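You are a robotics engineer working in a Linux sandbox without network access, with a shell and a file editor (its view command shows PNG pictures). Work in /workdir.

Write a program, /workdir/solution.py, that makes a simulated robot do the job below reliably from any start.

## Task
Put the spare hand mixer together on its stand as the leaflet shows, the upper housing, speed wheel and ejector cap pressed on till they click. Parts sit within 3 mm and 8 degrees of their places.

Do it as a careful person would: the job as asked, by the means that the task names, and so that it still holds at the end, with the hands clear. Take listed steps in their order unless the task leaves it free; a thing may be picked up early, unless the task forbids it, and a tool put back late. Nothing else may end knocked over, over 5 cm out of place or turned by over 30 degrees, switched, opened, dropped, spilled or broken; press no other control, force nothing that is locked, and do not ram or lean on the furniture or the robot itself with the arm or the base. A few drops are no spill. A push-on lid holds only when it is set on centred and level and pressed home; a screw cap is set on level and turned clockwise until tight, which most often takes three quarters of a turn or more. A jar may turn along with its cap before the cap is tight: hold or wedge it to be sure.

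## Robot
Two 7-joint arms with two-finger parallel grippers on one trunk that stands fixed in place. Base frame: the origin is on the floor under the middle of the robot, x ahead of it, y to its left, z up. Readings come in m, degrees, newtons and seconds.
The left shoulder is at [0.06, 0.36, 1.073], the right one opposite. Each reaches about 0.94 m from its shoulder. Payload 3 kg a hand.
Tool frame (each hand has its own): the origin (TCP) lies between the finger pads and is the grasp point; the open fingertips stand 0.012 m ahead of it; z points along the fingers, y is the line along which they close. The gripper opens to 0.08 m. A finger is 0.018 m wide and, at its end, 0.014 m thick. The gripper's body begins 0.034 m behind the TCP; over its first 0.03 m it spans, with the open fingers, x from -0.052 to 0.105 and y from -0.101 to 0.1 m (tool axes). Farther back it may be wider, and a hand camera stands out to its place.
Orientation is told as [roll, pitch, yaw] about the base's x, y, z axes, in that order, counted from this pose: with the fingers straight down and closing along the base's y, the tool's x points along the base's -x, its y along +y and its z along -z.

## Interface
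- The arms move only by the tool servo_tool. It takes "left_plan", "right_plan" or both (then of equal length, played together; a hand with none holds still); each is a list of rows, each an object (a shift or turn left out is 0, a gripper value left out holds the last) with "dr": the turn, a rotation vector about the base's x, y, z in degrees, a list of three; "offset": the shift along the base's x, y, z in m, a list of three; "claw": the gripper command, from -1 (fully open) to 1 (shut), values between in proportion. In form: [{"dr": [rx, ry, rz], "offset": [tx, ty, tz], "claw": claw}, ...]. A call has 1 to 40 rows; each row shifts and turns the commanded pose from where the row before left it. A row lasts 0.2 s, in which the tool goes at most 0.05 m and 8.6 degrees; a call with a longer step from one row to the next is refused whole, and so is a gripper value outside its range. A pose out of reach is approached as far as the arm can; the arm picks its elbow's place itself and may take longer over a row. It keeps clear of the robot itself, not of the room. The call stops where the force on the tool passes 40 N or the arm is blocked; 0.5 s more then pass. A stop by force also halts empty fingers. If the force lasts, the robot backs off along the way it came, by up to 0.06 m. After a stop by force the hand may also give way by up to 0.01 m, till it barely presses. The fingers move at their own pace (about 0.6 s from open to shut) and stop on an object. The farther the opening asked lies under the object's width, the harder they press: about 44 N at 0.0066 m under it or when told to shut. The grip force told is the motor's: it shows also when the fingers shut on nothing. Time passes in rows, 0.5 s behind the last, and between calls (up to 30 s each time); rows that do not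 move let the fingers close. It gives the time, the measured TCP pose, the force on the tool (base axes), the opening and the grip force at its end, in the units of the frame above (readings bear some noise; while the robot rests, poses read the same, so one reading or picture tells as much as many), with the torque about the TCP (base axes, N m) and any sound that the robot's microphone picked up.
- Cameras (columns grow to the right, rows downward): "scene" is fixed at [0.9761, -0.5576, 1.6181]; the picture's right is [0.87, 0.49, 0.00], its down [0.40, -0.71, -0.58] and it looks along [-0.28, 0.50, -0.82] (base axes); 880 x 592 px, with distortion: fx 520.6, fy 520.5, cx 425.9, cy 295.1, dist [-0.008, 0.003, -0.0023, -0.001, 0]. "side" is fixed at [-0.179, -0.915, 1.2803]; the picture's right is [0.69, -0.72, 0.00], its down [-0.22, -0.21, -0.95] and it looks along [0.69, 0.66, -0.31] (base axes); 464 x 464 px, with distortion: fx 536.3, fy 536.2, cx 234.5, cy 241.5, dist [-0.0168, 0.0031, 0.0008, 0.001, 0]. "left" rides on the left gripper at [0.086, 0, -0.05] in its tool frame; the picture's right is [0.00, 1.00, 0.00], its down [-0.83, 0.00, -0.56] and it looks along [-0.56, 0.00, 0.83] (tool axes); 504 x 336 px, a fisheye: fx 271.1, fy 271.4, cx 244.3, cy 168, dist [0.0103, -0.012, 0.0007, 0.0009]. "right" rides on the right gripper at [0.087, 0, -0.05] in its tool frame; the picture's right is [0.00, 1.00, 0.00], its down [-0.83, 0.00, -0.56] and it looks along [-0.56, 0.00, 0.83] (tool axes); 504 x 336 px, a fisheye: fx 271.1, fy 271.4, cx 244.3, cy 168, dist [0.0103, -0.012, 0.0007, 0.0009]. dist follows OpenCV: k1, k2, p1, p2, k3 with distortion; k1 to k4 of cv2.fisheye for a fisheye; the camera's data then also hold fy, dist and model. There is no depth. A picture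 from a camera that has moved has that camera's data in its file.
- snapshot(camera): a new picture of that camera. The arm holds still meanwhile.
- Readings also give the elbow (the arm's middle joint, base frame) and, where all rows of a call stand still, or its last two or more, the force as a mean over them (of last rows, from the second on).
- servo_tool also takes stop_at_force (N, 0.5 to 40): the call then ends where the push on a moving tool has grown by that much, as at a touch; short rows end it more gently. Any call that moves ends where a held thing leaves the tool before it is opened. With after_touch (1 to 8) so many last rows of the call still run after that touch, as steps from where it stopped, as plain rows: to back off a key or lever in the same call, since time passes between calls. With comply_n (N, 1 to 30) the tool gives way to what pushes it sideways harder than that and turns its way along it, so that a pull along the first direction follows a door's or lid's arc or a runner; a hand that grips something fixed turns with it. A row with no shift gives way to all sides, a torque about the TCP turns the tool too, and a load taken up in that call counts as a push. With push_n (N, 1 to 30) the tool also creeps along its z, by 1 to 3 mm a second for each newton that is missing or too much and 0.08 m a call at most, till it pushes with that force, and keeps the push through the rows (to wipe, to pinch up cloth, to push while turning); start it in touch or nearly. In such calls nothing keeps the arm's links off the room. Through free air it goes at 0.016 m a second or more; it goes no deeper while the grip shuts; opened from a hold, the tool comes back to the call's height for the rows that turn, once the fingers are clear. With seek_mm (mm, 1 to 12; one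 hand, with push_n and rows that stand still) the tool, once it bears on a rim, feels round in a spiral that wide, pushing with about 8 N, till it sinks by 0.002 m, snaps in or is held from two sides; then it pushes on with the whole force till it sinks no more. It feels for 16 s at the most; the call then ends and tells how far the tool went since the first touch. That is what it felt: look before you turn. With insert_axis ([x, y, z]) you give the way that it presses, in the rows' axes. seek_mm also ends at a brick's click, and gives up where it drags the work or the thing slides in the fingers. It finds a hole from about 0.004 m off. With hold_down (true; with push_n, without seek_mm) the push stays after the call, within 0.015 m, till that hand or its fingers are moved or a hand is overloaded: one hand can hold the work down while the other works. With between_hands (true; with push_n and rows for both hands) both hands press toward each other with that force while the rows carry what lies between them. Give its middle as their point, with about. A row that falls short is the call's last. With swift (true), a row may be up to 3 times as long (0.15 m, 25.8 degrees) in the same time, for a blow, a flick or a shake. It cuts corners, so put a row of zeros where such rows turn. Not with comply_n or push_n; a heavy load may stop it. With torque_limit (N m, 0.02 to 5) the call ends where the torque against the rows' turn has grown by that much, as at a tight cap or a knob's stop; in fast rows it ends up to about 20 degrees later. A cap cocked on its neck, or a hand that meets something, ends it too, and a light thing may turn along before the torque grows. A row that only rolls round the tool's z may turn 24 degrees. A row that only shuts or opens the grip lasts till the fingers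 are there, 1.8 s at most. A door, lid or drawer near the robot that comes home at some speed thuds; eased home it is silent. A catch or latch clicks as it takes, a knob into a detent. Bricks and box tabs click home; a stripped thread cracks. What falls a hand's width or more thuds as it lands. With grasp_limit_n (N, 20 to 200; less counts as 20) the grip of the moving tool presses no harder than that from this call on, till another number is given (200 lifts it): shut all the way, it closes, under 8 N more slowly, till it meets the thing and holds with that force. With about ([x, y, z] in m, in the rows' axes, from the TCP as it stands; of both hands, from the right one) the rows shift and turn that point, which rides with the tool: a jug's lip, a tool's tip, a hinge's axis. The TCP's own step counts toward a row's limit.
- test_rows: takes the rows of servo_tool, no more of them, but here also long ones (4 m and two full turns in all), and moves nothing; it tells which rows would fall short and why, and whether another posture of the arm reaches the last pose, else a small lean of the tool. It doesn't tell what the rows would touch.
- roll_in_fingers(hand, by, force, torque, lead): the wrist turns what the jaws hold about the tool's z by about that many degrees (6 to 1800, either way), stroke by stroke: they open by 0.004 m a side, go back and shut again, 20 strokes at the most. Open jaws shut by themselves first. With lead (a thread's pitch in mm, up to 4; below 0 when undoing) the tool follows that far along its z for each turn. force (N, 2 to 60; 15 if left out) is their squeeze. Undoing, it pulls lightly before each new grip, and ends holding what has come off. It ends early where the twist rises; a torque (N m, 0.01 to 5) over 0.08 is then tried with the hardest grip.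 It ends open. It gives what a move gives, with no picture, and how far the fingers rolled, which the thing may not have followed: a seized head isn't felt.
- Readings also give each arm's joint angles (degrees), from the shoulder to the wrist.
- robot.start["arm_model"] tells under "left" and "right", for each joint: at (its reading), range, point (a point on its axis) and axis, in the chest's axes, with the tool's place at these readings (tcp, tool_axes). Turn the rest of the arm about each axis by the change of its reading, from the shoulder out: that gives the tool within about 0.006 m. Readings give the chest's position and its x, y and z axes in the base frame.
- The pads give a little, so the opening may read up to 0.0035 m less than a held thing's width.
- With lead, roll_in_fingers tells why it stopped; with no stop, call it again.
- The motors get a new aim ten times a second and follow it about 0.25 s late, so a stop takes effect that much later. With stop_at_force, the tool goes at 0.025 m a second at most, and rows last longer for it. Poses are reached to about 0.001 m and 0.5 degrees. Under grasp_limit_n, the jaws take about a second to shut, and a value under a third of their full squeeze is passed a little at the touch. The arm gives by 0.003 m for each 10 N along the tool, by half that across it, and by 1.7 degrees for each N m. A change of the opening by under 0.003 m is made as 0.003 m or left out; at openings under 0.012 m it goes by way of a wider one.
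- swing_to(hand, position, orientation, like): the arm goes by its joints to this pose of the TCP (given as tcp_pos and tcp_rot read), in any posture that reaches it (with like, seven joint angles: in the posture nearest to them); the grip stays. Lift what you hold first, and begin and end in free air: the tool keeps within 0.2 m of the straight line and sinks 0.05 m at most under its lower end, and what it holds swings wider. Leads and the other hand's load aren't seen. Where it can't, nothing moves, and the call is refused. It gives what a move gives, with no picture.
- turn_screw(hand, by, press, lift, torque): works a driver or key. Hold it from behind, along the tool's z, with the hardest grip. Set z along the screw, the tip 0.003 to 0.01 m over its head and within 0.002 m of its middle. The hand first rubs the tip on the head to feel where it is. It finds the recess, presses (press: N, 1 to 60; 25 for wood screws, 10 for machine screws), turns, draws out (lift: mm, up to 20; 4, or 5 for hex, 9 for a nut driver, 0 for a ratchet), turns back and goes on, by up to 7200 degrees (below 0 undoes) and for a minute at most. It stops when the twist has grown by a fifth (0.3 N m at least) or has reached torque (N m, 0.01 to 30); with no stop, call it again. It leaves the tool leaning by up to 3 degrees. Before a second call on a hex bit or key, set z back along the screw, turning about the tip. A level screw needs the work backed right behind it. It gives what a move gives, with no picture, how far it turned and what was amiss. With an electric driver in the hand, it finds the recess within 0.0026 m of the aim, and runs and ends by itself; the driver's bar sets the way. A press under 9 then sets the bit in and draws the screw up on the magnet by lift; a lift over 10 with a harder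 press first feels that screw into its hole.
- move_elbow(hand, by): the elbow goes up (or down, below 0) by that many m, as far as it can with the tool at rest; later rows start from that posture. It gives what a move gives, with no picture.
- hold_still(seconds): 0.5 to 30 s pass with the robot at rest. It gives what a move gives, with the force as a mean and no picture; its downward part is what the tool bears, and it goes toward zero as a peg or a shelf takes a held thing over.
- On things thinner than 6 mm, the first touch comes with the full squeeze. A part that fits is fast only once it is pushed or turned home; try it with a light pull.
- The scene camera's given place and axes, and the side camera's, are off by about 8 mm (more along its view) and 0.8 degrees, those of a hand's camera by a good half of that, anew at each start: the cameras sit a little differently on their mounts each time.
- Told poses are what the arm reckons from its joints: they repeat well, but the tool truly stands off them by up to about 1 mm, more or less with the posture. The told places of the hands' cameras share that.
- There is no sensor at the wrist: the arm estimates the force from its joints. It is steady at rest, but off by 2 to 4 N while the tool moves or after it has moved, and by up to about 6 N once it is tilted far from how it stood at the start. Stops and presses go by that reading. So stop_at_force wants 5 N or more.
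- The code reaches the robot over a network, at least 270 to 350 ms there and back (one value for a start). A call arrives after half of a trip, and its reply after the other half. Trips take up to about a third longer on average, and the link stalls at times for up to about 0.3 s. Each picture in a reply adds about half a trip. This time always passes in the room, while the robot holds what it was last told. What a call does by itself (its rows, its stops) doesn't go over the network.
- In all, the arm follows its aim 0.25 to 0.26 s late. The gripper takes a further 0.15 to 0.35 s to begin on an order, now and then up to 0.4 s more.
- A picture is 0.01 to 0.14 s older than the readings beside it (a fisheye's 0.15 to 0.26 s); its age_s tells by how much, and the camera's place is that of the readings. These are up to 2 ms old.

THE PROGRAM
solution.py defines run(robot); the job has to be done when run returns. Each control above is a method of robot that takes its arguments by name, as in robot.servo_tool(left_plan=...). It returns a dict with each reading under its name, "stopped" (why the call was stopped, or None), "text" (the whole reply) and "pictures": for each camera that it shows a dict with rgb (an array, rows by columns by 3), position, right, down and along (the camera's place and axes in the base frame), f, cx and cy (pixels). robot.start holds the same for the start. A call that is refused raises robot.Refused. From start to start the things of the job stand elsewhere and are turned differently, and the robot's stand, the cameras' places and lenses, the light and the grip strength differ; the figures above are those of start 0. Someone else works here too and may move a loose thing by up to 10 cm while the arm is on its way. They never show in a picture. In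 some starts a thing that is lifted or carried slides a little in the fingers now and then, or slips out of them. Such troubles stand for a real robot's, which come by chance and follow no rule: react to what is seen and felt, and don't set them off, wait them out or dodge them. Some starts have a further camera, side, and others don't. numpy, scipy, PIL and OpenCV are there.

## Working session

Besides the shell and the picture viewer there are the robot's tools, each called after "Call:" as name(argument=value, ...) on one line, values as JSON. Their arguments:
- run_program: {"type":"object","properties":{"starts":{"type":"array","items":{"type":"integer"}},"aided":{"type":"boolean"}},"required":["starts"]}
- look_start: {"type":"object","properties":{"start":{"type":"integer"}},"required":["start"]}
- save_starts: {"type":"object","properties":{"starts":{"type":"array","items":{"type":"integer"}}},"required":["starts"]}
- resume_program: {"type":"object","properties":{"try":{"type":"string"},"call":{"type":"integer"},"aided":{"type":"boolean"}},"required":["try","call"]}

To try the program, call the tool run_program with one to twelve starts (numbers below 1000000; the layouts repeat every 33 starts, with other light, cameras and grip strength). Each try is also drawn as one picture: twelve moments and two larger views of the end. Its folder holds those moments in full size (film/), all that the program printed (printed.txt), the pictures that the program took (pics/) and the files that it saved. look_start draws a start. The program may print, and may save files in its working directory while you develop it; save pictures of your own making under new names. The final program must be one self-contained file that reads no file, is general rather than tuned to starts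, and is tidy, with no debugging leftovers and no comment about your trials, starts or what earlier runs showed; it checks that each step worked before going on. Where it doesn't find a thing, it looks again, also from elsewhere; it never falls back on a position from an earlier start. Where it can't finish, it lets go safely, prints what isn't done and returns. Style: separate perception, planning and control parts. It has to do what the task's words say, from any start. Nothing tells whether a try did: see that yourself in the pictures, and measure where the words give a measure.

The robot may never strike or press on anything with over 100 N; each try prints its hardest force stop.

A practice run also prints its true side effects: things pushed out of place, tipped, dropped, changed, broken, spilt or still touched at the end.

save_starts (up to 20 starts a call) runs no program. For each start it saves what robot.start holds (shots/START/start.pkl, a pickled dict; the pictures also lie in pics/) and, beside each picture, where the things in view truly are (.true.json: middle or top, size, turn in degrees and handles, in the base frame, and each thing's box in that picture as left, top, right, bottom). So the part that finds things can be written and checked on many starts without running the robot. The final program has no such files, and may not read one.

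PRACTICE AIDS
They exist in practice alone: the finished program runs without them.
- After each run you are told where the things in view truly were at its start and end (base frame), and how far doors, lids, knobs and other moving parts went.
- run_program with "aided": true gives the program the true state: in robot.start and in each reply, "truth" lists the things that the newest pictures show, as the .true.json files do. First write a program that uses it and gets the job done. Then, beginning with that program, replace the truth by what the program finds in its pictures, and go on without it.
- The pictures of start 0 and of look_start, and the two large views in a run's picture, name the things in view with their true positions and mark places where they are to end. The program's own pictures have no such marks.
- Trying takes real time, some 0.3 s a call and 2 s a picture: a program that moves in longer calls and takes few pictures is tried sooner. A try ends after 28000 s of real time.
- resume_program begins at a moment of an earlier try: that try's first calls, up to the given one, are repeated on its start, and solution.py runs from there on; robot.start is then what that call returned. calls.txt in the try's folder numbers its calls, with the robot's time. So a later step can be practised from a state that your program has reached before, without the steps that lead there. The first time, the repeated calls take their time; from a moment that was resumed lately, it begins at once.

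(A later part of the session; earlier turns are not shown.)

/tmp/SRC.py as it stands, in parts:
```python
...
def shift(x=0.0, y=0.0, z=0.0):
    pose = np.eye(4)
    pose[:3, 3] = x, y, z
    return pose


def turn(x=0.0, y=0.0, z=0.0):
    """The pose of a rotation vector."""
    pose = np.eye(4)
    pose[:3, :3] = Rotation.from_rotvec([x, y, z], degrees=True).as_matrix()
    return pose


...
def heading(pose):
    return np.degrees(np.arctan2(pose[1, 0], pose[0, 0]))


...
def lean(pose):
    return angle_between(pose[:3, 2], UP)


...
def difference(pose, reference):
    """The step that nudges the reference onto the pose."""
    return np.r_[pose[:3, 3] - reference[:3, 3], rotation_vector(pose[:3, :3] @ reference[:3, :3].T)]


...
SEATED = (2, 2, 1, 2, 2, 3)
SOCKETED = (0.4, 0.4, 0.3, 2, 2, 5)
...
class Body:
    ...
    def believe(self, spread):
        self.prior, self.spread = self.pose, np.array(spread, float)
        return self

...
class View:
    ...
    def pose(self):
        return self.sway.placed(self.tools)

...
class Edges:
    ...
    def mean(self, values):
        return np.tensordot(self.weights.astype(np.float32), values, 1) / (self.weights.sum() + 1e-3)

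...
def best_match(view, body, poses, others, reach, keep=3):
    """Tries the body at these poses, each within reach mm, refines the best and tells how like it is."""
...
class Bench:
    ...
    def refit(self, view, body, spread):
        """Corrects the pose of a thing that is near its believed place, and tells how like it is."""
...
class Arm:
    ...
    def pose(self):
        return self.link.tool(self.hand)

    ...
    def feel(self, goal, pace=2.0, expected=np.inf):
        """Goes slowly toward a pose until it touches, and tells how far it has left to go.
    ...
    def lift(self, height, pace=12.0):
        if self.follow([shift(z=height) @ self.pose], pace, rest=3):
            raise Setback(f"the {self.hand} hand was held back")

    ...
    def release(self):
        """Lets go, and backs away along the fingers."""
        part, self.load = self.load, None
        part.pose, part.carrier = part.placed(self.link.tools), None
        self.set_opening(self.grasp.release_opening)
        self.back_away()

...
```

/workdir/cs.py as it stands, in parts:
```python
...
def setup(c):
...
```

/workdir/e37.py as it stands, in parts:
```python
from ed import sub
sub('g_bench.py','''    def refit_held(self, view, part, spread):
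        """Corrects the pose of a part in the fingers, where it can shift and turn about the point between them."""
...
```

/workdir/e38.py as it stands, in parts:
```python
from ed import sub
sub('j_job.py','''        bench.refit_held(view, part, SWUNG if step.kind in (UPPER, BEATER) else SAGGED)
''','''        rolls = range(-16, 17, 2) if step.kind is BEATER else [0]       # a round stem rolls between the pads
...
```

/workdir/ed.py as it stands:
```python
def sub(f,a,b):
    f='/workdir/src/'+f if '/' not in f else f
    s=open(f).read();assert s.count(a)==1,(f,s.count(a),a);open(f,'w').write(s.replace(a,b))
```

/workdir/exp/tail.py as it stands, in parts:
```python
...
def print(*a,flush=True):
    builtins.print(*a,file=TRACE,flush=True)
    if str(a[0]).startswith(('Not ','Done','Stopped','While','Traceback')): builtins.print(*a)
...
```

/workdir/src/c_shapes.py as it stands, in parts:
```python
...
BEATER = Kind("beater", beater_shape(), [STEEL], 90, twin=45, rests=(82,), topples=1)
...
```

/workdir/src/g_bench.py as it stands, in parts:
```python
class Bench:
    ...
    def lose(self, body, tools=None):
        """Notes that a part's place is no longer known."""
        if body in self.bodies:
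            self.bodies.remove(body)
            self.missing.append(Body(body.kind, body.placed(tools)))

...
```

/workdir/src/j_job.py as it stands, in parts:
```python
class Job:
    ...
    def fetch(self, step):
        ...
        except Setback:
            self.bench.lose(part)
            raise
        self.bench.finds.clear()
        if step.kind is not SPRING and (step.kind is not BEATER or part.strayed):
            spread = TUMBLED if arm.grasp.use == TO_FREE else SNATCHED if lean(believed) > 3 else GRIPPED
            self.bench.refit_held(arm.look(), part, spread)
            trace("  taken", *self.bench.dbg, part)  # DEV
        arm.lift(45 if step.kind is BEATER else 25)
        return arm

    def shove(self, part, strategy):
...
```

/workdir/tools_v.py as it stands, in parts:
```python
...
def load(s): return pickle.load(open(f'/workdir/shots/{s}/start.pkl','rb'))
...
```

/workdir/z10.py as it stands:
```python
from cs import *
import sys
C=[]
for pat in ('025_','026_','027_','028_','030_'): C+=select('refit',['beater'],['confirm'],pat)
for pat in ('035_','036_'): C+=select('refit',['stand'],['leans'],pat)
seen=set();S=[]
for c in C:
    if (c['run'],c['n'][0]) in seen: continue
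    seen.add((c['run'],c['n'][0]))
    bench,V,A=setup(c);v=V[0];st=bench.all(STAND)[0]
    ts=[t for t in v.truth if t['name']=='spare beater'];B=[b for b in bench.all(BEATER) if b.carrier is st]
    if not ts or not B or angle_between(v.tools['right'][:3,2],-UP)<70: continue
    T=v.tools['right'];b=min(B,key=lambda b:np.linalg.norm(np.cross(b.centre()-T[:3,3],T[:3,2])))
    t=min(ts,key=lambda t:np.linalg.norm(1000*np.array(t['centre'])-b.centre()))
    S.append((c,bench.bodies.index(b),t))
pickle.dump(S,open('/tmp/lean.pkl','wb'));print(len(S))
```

View /workdir/view/a.png

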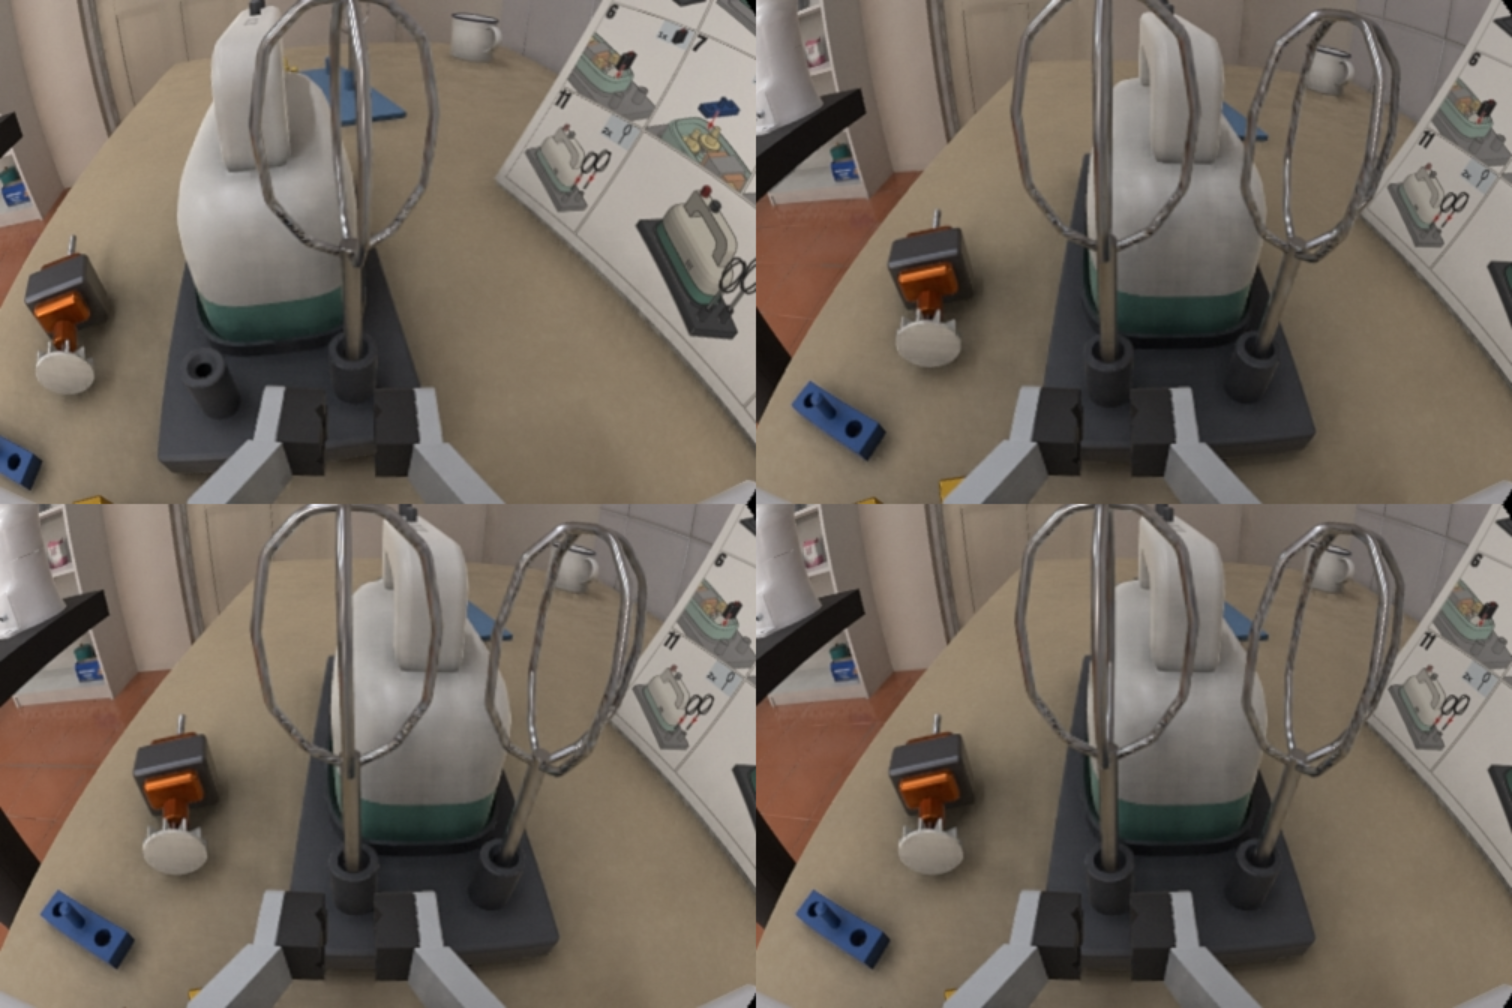

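```bash
cd /workdir && cat src/f_find.py | sed -n 1,110p
```

```text
def find_mount(view):
    """Finds how a hand's camera sits on its mount, from the two finger pads in its picture."""
    camera, reach, guesses = view.camera, 45, []
    for along in range(-15, 16, 3):
        camera.pose = camera.told @ shift(z=along)
        pads = [Edges(view, finger) for finger in view.fingers]
        scores = [pad.scores(reach, by_colour=False) for pad in pads]
        guesses.append((*peak(sum(ndimage.maximum_filter(s, 5) for s in scores)), camera.pose, pads, scores))
    common, _, camera.pose, pads, scores = max(guesses, key=lambda guess: guess[1])
    column, row = common + reach
    for pad, score in zip(pads, scores):
        pad.assume(common + peak(np.pad(score, 3)[row:row + 7, column:column + 7])[0])
    solve(pads, [camera])
    fit([(view, finger) for finger in view.fingers], [camera])


def aligned(view, body, others, reach):
    """The score and the edges of the body under the best shift of the picture by up to reach mm."""
    edges = Edges(view, body, others, most=400)
    pixels = int(np.clip(reach * view.scale(body.centre(view.tools)), 2, MARGIN - 4))
    offset, score = peak(edges.scores(pixels, by_colour=STEEL not in body.kind.colours))
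    return score * min(1, 2 * edges.in_sight), edges.assume(offset)


def converge(views, body, others, reach):
    """Shifts the body by up to reach along each axis to where the views agree with it best, and tells the score."""
    steps = np.stack(np.meshgrid(*(np.linspace(-r, r, 2 * int(r / 1.5) + 1) for r in reach)), axis=-1).reshape(-1, 3)
    total, centre = 0.0, body.centre()
    for view in views:
        edges, shifts = Edges(view, body, others, most=150), view.project(centre + steps) - view.project(centre)
        pixels = int(min(np.abs(shifts).max() + 2, MARGIN - 4))
        scores = ndimage.maximum_filter(edges.scores(pixels, by_colour=STEEL not in body.kind.colours), 4)
        column, row = np.clip(np.round(shifts).astype(int) + pixels, 0, 2 * pixels).T
        total = total + scores[row, column] * min(1, 2 * edges.in_sight) / len(views)
    total -= 0.01 * np.sum((steps / reach) ** 2, axis=1)
    body.pose = body.prior = shift(*steps[np.argmax(total)]) @ body.pose
    return total.max()


def match_all(views, body, others):
    """Fits the body to several views, each of which may be a little off, and tells how like it is."""
    unknowns = [body, *(view.sway for view in views)]
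    solve([aligned(view, body, others, max(2, body.kind.shape.radius / 12))[1] for view in views], unknowns)
    fit([(view, body) for view in views], unknowns, others, (4, 3, 2, 2))
    value = likeness(views, body, others)
    for view in views:
        value *= np.exp(-np.sum(view.sway.pose[:3, 3] ** 2) / 200)
        view.sway.pose = np.eye(4)
    return value


def likeness(views, body, others):
    """How well the views show the body where it is believed to be; nearer and freer views count more."""
    seen = [Edges(view, body, others) for view in views]
    weights = np.array([edges.weights.sum() * edges.in_sight + 1e-6 for edges in seen])
    sight = min(1, 3 * max(edges.in_sight for edges in seen))
    return sight * float(weights @ [edges.likeness() for edges in seen] / weights.sum())


def right_way_up(views, knob):
    """The share of the views of a knob's ends that show the dark bore in its foot, and none in its top."""
    votes = []
    for view, end in product(views, (turn(x=180), shift(z=knob.kind.shape.bounds[1, 2]))):
        face = knob.pose @ end
        if angle_between(face[:3, 2], view.eye - face[:3, 3]) < 65:
            pixels = view.project(apply(face, [[0, 0, 0], *circle(6.5, 0)]))
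            middle, *ring = sample(view.tints, pixels[None])[0, :, 2]
            votes.append((middle < np.median(ring) - 0.4) == (end[2, 2] < 0))
    return np.mean(votes) if votes else 1.0


def best_match(view, body, poses, others, reach, keep=3):
    """Tries the body at these poses, each within reach mm, refines the best and tells how like it is."""
    tried = []
    for body.pose in poses:
        tried.append((*aligned(view, body, others, reach), body.pose))
    results = []
    for _, edges, pose in sorted(tried, key=lambda t: -t[0])[:keep]:
        body.pose = body.prior = pose
        solve([edges], [body])
        fit([(view, body)], [body], others)
        results.append((likeness([view], body, others), body.pose, pose))
    value, body.pose, body.prior = max(results, key=lambda result: result[0])
    return value


def match_resting(view, body, others):
    """Fits a thing near its believed place, where it may be turned a little or be the other way round."""
    believed, kind, results = body.pose, body.kind, []
    yaws = np.array([-2, -1, 0, 1, 2]) * np.clip(400 / kind.shape.radius, 4, 15)
    if kind.period == 0 or body.strayed:
        yaws = [0]
    for twin in kind.look_alikes[:1 if body.strayed else 2]:
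        poses = [nudged(believed, [0, 0, 0, 0, 0, yaw]) @ twin for yaw in yaws]
        results.append((best_match(view, body, poses, others, 6 if body.strayed else 12, 2), body.pose))
    value, body.pose = max(results, key=lambda result: result[0])
    return value


def match_wires(view, beater, others):
    """Fits a standing beater, whose wires nearly fit in many poses, by trying all its turns and then those nearby."""
    value = best_match(view, beater, [beater.pose @ turn(z=yaw) for yaw in range(-45, 45, 5)], others, 12, 9)
    turns = [turn(z=yaw) for yaw in range(-15, 16, 3)]
    for moves in (turns, [shift(x, y) for x, y in product((-4, 0, 4), repeat=2)], turns):
        value = best_match(view, beater, [beater.pose @ move for move in moves], others, 3, len(moves))
    return value
```

```bash
cd /workdir && export OMP_NUM_THREADS=1 OPENBLAS_NUM_THREADS=1 && nproc && sed -i "s/for pat in ('035_','036_')/for pat in ('035_','036_','038_')/" z10.py && timeout 500 python z10.py && cat > z14.py <<'E'
from cs import *
from multiprocessing import Pool
S=pickle.load(open('/tmp/lean.pkl','rb'))
def leans(bench,view,beater,seat,mode):
    stand, believed, angles = beater.carrier, beater.carrier.pose, np.linspace(-2.4, 2.4, 5)
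    poses = [seat @ turn(*vector) for vector in product(angles, angles, (-6, 0, 6))]
    if mode==0: sv=bench.refit(view, stand, SEATED)
    elif mode==1: sv=best_match(view, stand.believe(SEATED), [believed @ shift(x) for x in (-4,-2,0,2,4)], bench.bodies, 5, 5)
    elif mode==2: sv=best_match(view, stand.believe((2,2,2,.5,.5,.5)), [believed @ shift(x) for x in (-4,-2,0,2,4)], bench.bodies, 5, 5)
    elif mode==3:
        sv=best_match(view, stand.believe((2,2,2,.2,.2,.2)), [believed @ shift(x) for x in (-3,0,3)], bench.bodies, 5, 3)
        sv=best_match(view, stand.believe(SEATED), [stand.pose], bench.bodies, 1, 1)
    d=difference(stand.pose,believed)
    best_match(view, beater.believe(SOCKETED), poses, bench.bodies, 1, 5)
    poses = [beater.pose @ turn(*vector) for vector in product((-1, 0, 1), repeat=2)]
    value = best_match(view, beater, poses, bench.bodies, 1, len(poses))
    stand.pose = believed
    return sv,value,lean(beater.pose),*d
def one(k):
    c,i,t=S[k];out=[]
    for mode in range(4):
        bench,V,A=setup(c);v=V[0];b=bench.bodies[i];seat=shift(102,28*np.sign(b.pose[1,3]),20)@turn(z=heading(b.pose))
        out.append((t['tilt'],*leans(bench,v,b,seat,mode)))
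    return out
with Pool(os.cpu_count()) as p: R=np.array(p.map(one,range(len(S))))
pickle.dump(R,open('/tmp/leanR.pkl','wb'))
for m in range(4):
    r=R[:,m];u,l=r[r[:,0]==0],r[r[:,0]>=2];print(m,len(u),len(l),'up',np.sort(u[:,3])[-5:],'lean',np.sort(l[:,3])[:5],np.sort(l[:,3])[-4:],'stand',np.sort(r[:,1])[:5],r[:,1].mean())
E
timeout 560 python z14.py
```

```text
1
113
0 53 58 up [0.57 0.65 0.85 2.01 2.6 ] lean [1.48 1.48 1.54 1.58 1.63] [3.11 3.18 4.77 4.97] stand [0.37 0.38 0.38 0.41 0.42] 0.5716139335171038
1 53 58 up [0.52 0.53 0.56 0.59 0.81] lean [1.48 1.48 1.58 1.63 1.71] [3.06 3.08 3.1  3.18] stand [0.37 0.38 0.38 0.41 0.43] 0.5795354568585052
2 53 58 up [0.45 0.46 0.48 0.5  0.64] lean [1.49 1.49 1.57 1.7  1.72] [2.85 2.92 3.03 3.06] stand [0.37 0.38 0.39 0.41 0.44] 0.5812458209366907
3 53 58 up [0.4  0.48 0.49 0.58 0.7 ] lean [1.48 1.56 1.63 1.68 1.69] [2.93 2.96 3.05 3.08] stand [0.37 0.38 0.39 0.41 0.44] 0.5798244418331665
```

```bash
cd /workdir && sed -n 205,228p src/c_shapes.py; cat runs/038_start11/trace.txt | sed -n '/== beater/,$p' | head -30 | cut -c1-200
```

```text
BEATER = Kind("beater", beater_shape(), [STEEL], 90, twin=45, rests=(82,), topples=1)
FINGER = Kind("finger", finger_shape(), [BLACK])

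BOARD_WARE = (BEATER, WHEEL, SPRING)
BOARD_TOP = 8.0
BOARD_SOCKETS = [(-70, 35.5, BOARD_TOP), (10, 35.5, BOARD_TOP)]

TABLE_HEIGHT = 740.0                            # a first guess, which the survey corrects
WORK_AREA = np.array([[545, -680], [1060, 480]])

# How far a pose may be off: along and about x, y and z of its frame.
RESTING = (20, 20, 0.1, 0.1, 0.1, 20)
LEANING = (20, 20, 0.1, 1, 1, 20)
SETTLED = (2, 2, 0.1, 0.05, 0.05, 2)
SEATED = (2, 2, 1, 2, 2, 3)
SOCKETED = (0.4, 0.4, 0.3, 2, 2, 5)
TUMBLED = (5, 5, 5, 15, 15, 15)

# The same for a thing in the fingers: z is up and y the line along which they close.
GRIPPED = (1.5, 0.3, 0.3, 0.3, 0.5, 0.5)
SNATCHED = (2, 0.5, 1, 2, 3, 2)
SAGGED = (0.5, 0.3, 3, 0.3, 1, 0.5)
SWUNG = (1.5, 0.5, 3, 1, 4, 1)
[49] == beater 152.10
[51] parent [0.59] err[0.3 0.2 0.2] yaw-0 lean0/0
[51] plan left 3.11 (45, 0.0, 'pass', 15.0) [ 0.8  0.  -0.6] [[  0.8   0.   -0.6]
 [  0.    0.  112. ]]
[54] pre [0.67] err[ 1.3  0.1 -0. ] yaw0 lean1/2 [ -1.2   0.1   0.1   0.1  -0.4 -10.8]
[56] at part 0.40 [-0.4  0.2  0.1 -0.2  0.1 -0. ]
[57] gripped 43.90 45 [-0.2 -0.   0.3 -0.  -0.1  0. ]
    TEST DROP beater call 0 row 0 of 4
    [58] STOP (test) the held thing left the tool
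Setback: the beater has slipped in the fingers.
[59] == beater 192.40
[59] put down 25.90 0.00 [584.2 134.9 748.3] 82.00 [-0.5 -0.3 -0.8]
[61]   in hand 0.13 [ 0.   0.   0.  -0.1 -0.  -0.4] err[33.   1.5 14.6] yaw15 lean82/65
[62]   touched -3.82
[71] traces [644.8 170.6] [[608.  174.6 758. ]
 [779.   96.6 752. ]
 [809.  288.6 749. ]
 [788.  168.6 749. ]]
[77] retrieve [608.  174.6 758. ] 0.57 err[ 0.6 -0.7  0.7] yaw1 lean82/81
[80] parent [0.61] err[0.2 0.3 0.3] yaw-0 lean0/0
[80] plan left 6.00 (33, 6.0, 'pass', 15.0) [-0.2 -0.1 -1. ] [[  0.7   0.7  -0.3]
 [ -8.6  -8.6 112.4]]
[83] not there [0.22] err[-51.4 -13.7  -0.3] yaw1 lean82/82
Setback: the beater is not where it was.
[83] == beater 301.40
[89] retrieve [601.6 171.3 752.7] 0.58 err[ 0.4 -1.7 -0.3] yaw2 lean82/82
[92] parent [0.6] err[0.4 0.2 0.2] yaw-0 lean0/0
[92] plan left 6.00 (33, 6.0, 'pass', 15.0) [-0.2 -0.1 -1. ] [[  0.7   0.7  -0.3]
 [ -8.6  -8.6 112.4]]
[95] pre [0.51] err[ 0.6 -2.4 -0.4] yaw1 lean82/82 [ 0.1 -0.3 -0.  -0.8 -0.2 -0.4]
```

```bash
cd /workdir && cat > e39.py <<'E'
from ed import sub
sub('c_shapes.py','SOCKETED = (0.4','GLIMPSED = (2, 2, 2, 0.5, 0.5, 0.5)\nSOCKETED = (0.4')
sub('g_bench.py','''        poses = [seat @ turn(*vector) for vector in product(angles, angles, (-6, 0, 6))]
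        self.refit(view, stand, SEATED)         # for this view alone, to take up the camera's own errors
''','''        poses = [believed @ shift(x=along) for along in range(-4, 5, 2)]
        best_match(view, stand.believe(GLIMPSED), poses, self.bodies, 5, 5)     # takes up the errors of this one view
        self.dbg = []  # DEV
        poses = [seat @ turn(*vector) for vector in product(angles, angles, (-6, 0, 6))]
''')
sub('j_job.py','''        arm.lift(45 if step.kind is BEATER else 25)
        return arm
''','''        self.lift_clear(arm, 45 if step.kind is BEATER else 25)
        return arm

    def lift_clear(self, arm, height):
        """Lifts the part just taken; if it stays behind in part, it is set back rather than dragged along."""
        part, low = arm.load, arm.pose
        try:
            arm.lift(height)
        except Setback:
            if arm.load:
                arm.feel(low, 4)
                arm.release()
                self.bench.lose(part)
            raise
''')
sub('j_job.py','if it stays behind in part, it is set back rather than dragged along.','if it sticks or slides in the fingers, it is set back rather than dragged.')
E
python e39.py && grep -n "def shift" -A3 src/a_geometry.py && sed -i '/self.dbg = \[\]  # DEV/d' src/g_bench.py && grep -n "def leans" -A14 src/g_bench.py && ./mk "only=[0,9,12,13],drop=[12,13],call=0,row=0.1"
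```

```text
27:def shift(x=0.0, y=0.0, z=0.0):
28-    pose = np.eye(4)
29-    pose[:3, 3] = x, y, z
30-    return pose
216:    def leans(self, view, beater, seat):
217-        """Finds how a beater stands in its socket, and tells whether it leans on the socket's wall."""
218-        stand, believed, angles = beater.carrier, beater.carrier.pose, np.linspace(-2.4, 2.4, 5)
219-        poses = [believed @ shift(x=along) for along in range(-4, 5, 2)]
220-        best_match(view, stand.believe(GLIMPSED), poses, self.bodies, 5, 5)     # takes up the errors of this one view
221-        poses = [seat @ turn(*vector) for vector in product(angles, angles, (-6, 0, 6))]
222-        best_match(view, beater.believe(SOCKETED), poses, self.bodies, 1, 5)
223-        poses = [beater.pose @ turn(*vector) for vector in product((-1, 0, 1), repeat=2)]
224-        value = best_match(view, beater, poses, self.bodies, 1, len(poses))
225-        stand.pose = believed
226-        self.dbg = [round(value, 2), beater.placed()[:2, 2] * 57.3]  # DEV
227-        return value > 0.3 and lean(beater.pose) > 1.1
228-
229-    def refit_held(self, view, part, spread, rolls=(0,)):
230-        """Corrects the pose of a part in the fingers, where it can shift, swing, and maybe roll about its own axis."""
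```

Call:
run_program(starts=[11,441,3], aided=true)

```text
start 11: the program ran to its end; ended at 503 s after 161 calls; force stops 0; side effects: none; picture: runs/039_start11/film.png
truly, at the start (base frame, m): lower mixer housing middle [0.67, 0.17, 0.757], turned -117.0 degrees; worm wheel middle [0.825, 0.212, 0.77], turned -98.0 degrees; brush holder middle [0.603, -0.316, 0.758], turned -112.0 degrees; spare beater middle [0.908, 0.245, 0.819], turned -98.0 degrees; worm wheel middle [0.817, 0.152, 0.77], turned -98.0 degrees; brush holder middle [0.641, -0.382, 0.758], turned -96.0 degrees; spare beater middle [0.897, 0.166, 0.819], turned -98.0 degrees; mixer motor middle [0.652, -0.036, 0.758], turned -105.0 degrees; speed switch middle [0.631, -0.477, 0.759], turned -94.0 degrees; ejector yoke middle [0.624, -0.276, 0.752], turned -86.0 degrees; ejector spring middle [0.833, 0.266, 0.756], turned -98.0 degrees; upper mixer housing middle [0.849, -0.353, 0.791], turned -117.0 degrees; speed wheel middle [0.628, -0.198, 0.747], turned -126.0 degrees; ejector cap middle [0.719, -0.397, 0.749], turned -127.0 degrees; drying board middle [0.861, 0.181, 0.756], turned -98.0 degrees; mixer stand middle [0.764, -0.106, 0.763], turned -90.0 degrees
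truly, at the end (base frame, m): lower mixer housing middle [0.765, -0.09, 0.777], turned -90.0 degrees; worm wheel middle [0.825, 0.212, 0.77], turned -98.0 degrees; brush holder middle [0.603, -0.316, 0.758], turned -112.0 degrees; spare beater middle [0.737, -0.208, 0.831], turned -180.0 degrees; worm wheel middle [0.817, 0.152, 0.77], turned -98.0 degrees; brush holder middle [0.641, -0.382, 0.758], turned -96.0 degrees; spare beater middle [0.793, -0.208, 0.831], turned -177.0 degrees; mixer motor middle [0.652, -0.036, 0.758], turned -105.0 degrees; speed switch middle [0.631, -0.477, 0.759], turned -94.0 degrees; ejector yoke middle [0.624, -0.276, 0.752], turned -86.0 degrees; ejector spring middle [0.833, 0.266, 0.756], turned -98.0 degrees; upper mixer housing middle [0.765, -0.09, 0.84], turned -90.0 degrees; speed wheel middle [0.628, -0.198, 0.747], turned -126.0 degrees; ejector cap middle [0.719, -0.397, 0.749], turned -127.0 degrees
Done: the mixer is assembled.

start 441: the program ran to its end; ended at 575 s after 184 calls; force stops 0; side effects: none; picture: runs/039_start441/film.png
truly, at the start (base frame, m): lower mixer housing middle [0.62, 0.163, 0.757], turned -101.0 degrees; worm wheel middle [0.794, 0.178, 0.77], turned -82.0 degrees; brush holder middle [0.567, -0.203, 0.758], turned -90.0 degrees; spare beater middle [0.865, 0.233, 0.819], turned -82.0 degrees; worm wheel middle [0.802, 0.119, 0.77], turned -82.0 degrees; brush holder middle [0.667, -0.306, 0.758], turned -120.0 degrees; spare beater middle [0.875, 0.154, 0.819], turned -82.0 degrees; mixer motor middle [0.603, -0.075, 0.758], turned -90.0 degrees; speed switch middle [0.623, -0.327, 0.759], turned -121.0 degrees; ejector yoke middle [0.664, -0.257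, 0.752], turned -109.0 degrees; ejector spring middle [0.787, 0.233, 0.756], turned -82.0 degrees; upper mixer housing middle [0.825, -0.407, 0.791], turned -75.0 degrees; speed wheel middle [0.716, -0.308, 0.747], turned -76.0 degrees; ejector cap middle [0.693, -0.442, 0.749], turned -76.0 degrees; drying board middle [0.837, 0.159, 0.756], turned -82.0 degrees; mixer stand middle [0.764, -0.106, 0.763], turned -90.0 degrees
truly, at the end (base frame, m): lower mixer housing middle [0.765, -0.091, 0.777], turned -90.0 degrees; worm wheel middle [0.794, 0.178, 0.77], turned -82.0 degrees; brush holder middle [0.567, -0.203, 0.758], turned -90.0 degrees; spare beater middle [0.792, -0.208, 0.831], turned -179.0 degrees; worm wheel middle [0.802, 0.119, 0.77], turned -82.0 degrees; brush holder middle [0.667, -0.306, 0.758], turned -120.0 degrees; spare beater middle [0.736, -0.208, 0.831], turned 179.0 degrees; mixer motor middle [0.603, -0.075, 0.758], turned -90.0 degrees; speed switch middle [0.623, -0.327, 0.759], turned -121.0 degrees; ejector yoke middle [0.664, -0.257, 0.752], turned -109.0 degrees; ejector spring middle [0.787, 0.233, 0.756], turned -82.0 degrees; upper mixer housing middle [0.765, -0.091, 0.84], turned -90.0 degrees; speed wheel middle [0.716, -0.308, 0.747], turned -76.0 degrees; ejector cap middle [0.693, -0.442, 0.749], turned -76.0 degrees
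Done: the mixer is assembled.

start 3: the program ran to its end; ended at 677 s after 206 calls; force stops 0; side effects: none; picture: runs/039_start3/film.png
truly, at the start (base frame, m): lower mixer housing middle [0.617, 0.131, 0.757], turned -96.0 degrees; worm wheel middle [0.775, 0.224, 0.77], turned -79.0 degrees; brush holder middle [0.69, -0.262, 0.758], turned -72.0 degrees; spare beater middle [0.842, 0.283, 0.819], turned -79.0 degrees; worm wheel middle [0.787, 0.165, 0.77], turned -79.0 degrees; brush holder middle [0.657, -0.278, 0.758], turned -58.0 degrees; spare beater middle [0.858, 0.204, 0.819], turned -79.0 degrees; mixer motor middle [0.63, -0.129, 0.758], turned -72.0 degrees; speed switch middle [0.599, -0.354, 0.759], turned -55.0 degrees; ejector yoke middle [0.603, -0.229, 0.752], turned -106.0 degrees; ejector spring middle [0.765, 0.278, 0.756], turned -79.0 degrees; upper mixer housing middle [0.865, -0.358, 0.791], turned -92.0 degrees; speed wheel middle [0.709, -0.343, 0.747], turned -75.0 degrees; ejector cap middle [0.774, -0.42, 0.749], turned -62.0 degrees; mixer stand middle [0.764, -0.106, 0.763], turned -90.0 degrees; drying board middle [0.819, 0.207, 0.756], turned -79.0 degrees
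truly, at the end (base frame, m): lower mixer housing middle [0.765, -0.09, 0.777], turned -90.0 degrees; worm wheel middle [0.775, 0.224, 0.77], turned -79.0 degrees; brush holder middle [0.69, -0.262, 0.758], turned -72.0 degrees; spare beater middle [0.792, -0.209, 0.831], turned -91.0 degrees; worm wheel middle [0.787, 0.165, 0.77], turned -79.0 degrees; brush holder middle [0.657, -0.278, 0.758], turned -58.0 degrees; spare beater middle [0.736, -0.208, 0.831], turned 180.0 degrees; mixer motor middle [0.63, -0.129, 0.758], turned -72.0 degrees; speed switch middle [0.599, -0.354, 0.759], turned -55.0 degrees; ejector yoke middle [0.603, -0.229, 0.752], turned -106.0 degrees; ejector spring middle [0.765, 0.278, 0.756], turned -79.0 degrees; upper mixer housing middle [0.765, -0.09, 0.84], turned -90.0 degrees; speed wheel middle [0.709, -0.343, 0.747], turned -75.0 degrees; ejector cap middle [0.774, -0.42, 0.749], turned -62.0 degrees
Done: the mixer is assembled.
```

```bash
cd /workdir; for s in 11 441 3; do echo "--- $s"; sed -n '/== beater/,$p' runs/039_start$s/trace.txt | grep "Setback\|DROP\|leans\|retrieve\|put down\|heard" | cut -c1-140; done
```

```text
--- 11
    TEST DROP beater call 0 row 0 of 4
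Setback: the beater has slipped in the fingers.
[68] retrieve [896.  165.9 818.9] 0.58 err[ 0.1 -0.7  0.4] yaw0 lean3/3
[104]   leans 0.69 [-3.   0.5] err[ 0.7 -0.2  0.2] yaw-0 lean3/3
[111]   leans 0.67 [-0.2 -0.1] err[ 0.3 -0.1  0.3] yaw-0 lean0/0
    TEST DROP beater call 0 row 0 of 4
Setback: the beater has slipped in the fingers.
[126] retrieve [907.3 245.1 818.9] 0.54 err[ 0.7 -0.9  0.4] yaw0 lean2/2
[157]   leans 0.68 [ 0.2 -0.2] err[-0.   0.1  0.3] yaw0 lean0/0
--- 441
    TEST DROP beater call 0 row 0 of 4
Setback: the beater has slipped in the fingers.
[71] retrieve [863.8 232.4 818.9] 0.58 err[ 0.9  0.6 -0.3] yaw0 lean4/3
[107]   leans 0.68 [-0.  -0.1] err[ 1.2 -0.8  0.3] yaw-1 lean0/0
    TEST DROP beater call 0 row 0 of 4
Setback: the beater has slipped in the fingers.
[126] retrieve [874.4 153.1 818.9] 0.58 err[ 0.9  1.1 -0.1] yaw0 lean3/3
[158]   leans 0.69 [0.1 2.1] err[ 0.9 -0.7  0.2] yaw-0 lean2/3
[165]   leans 0.67 [-2.9  0.5] err[ 0.6 -0.7  0.2] yaw-1 lean3/3
[173]   leans 0.71 [0.1 2.2] err[ 0.5 -0.6  0.3] yaw1 lean2/2
[180]   leans 0.69 [ 0.  -0.2] err[ 0.9 -0.6  0.2] yaw-0 lean0/0
--- 3
    TEST DROP beater call 0 row 0 of 4
Setback: the beater has slipped in the fingers.
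[102] retrieve [840.8 281.5 818.9] 0.44 err[-0.3  0.2  0.4] yaw-1 lean2/4
[136]   leans 0.66 [-0.6  2.5] err[ 0.  -0.9  0.2] yaw0 lean3/3
[143]   leans 0.69 [-1.7  2. ] err[ 0.1 -0.6  0.3] yaw1 lean3/3
[150]   leans 0.65 [ 0.1 -0.4] err[-0.2 -0.4  0.3] yaw0 lean0/0
    TEST DROP beater call 0 row 0 of 4
Setback: the beater has slipped in the fingers.
[168] retrieve [856.4 203.1 818.9] 0.51 err[ 0.3 -0.2 -0.9] yaw-0 lean3/3
[202]   leans 0.76 [-0.2  0.1] err[-0.4 -1.1  0. ] yaw-0 lean0/0
```

```bash
cd /workdir && ./fin && python lint.py solution.py; awk 'length>120' solution.py | wc -l; grep -n "DEV\|trace(\|dbg\|open(\|pickle\|truth" solution.py; cp solution.py old/final40.py; rm -rf old/v40; cp -r src old/v40; wc -l solution.py; head -30 solution.py
```

```text
put_down unused local {'ghost'}
0
2388 solution.py
"""Assembles the spare hand mixer on its stand, in the order of the leaflet.

Lengths are in mm and angles in degrees; poses are 4 x 4 matrices in the robot's base frame.
The file has five parts: geometry, part models, perception, planning and control.
"""
from functools import cached_property
from itertools import product
from operator import itemgetter
from typing import NamedTuple

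import cv2
import numpy as np
from numpy.lib.stride_tricks import sliding_window_view
from scipy import ndimage
from scipy.spatial import KDTree
from scipy.spatial.transform import Rotation

# ======================================================================================
# Geometry
# ======================================================================================

UP = np.array([0.0, 0.0, 1.0])
FINGERS_DOWN = np.diag([-1.0, 1.0, -1.0, 1.0])
worth = itemgetter(0)


def shift(x=0.0, y=0.0, z=0.0):
    pose = np.eye(4)
    pose[:3, 3] = x, y, z
    return pose
```

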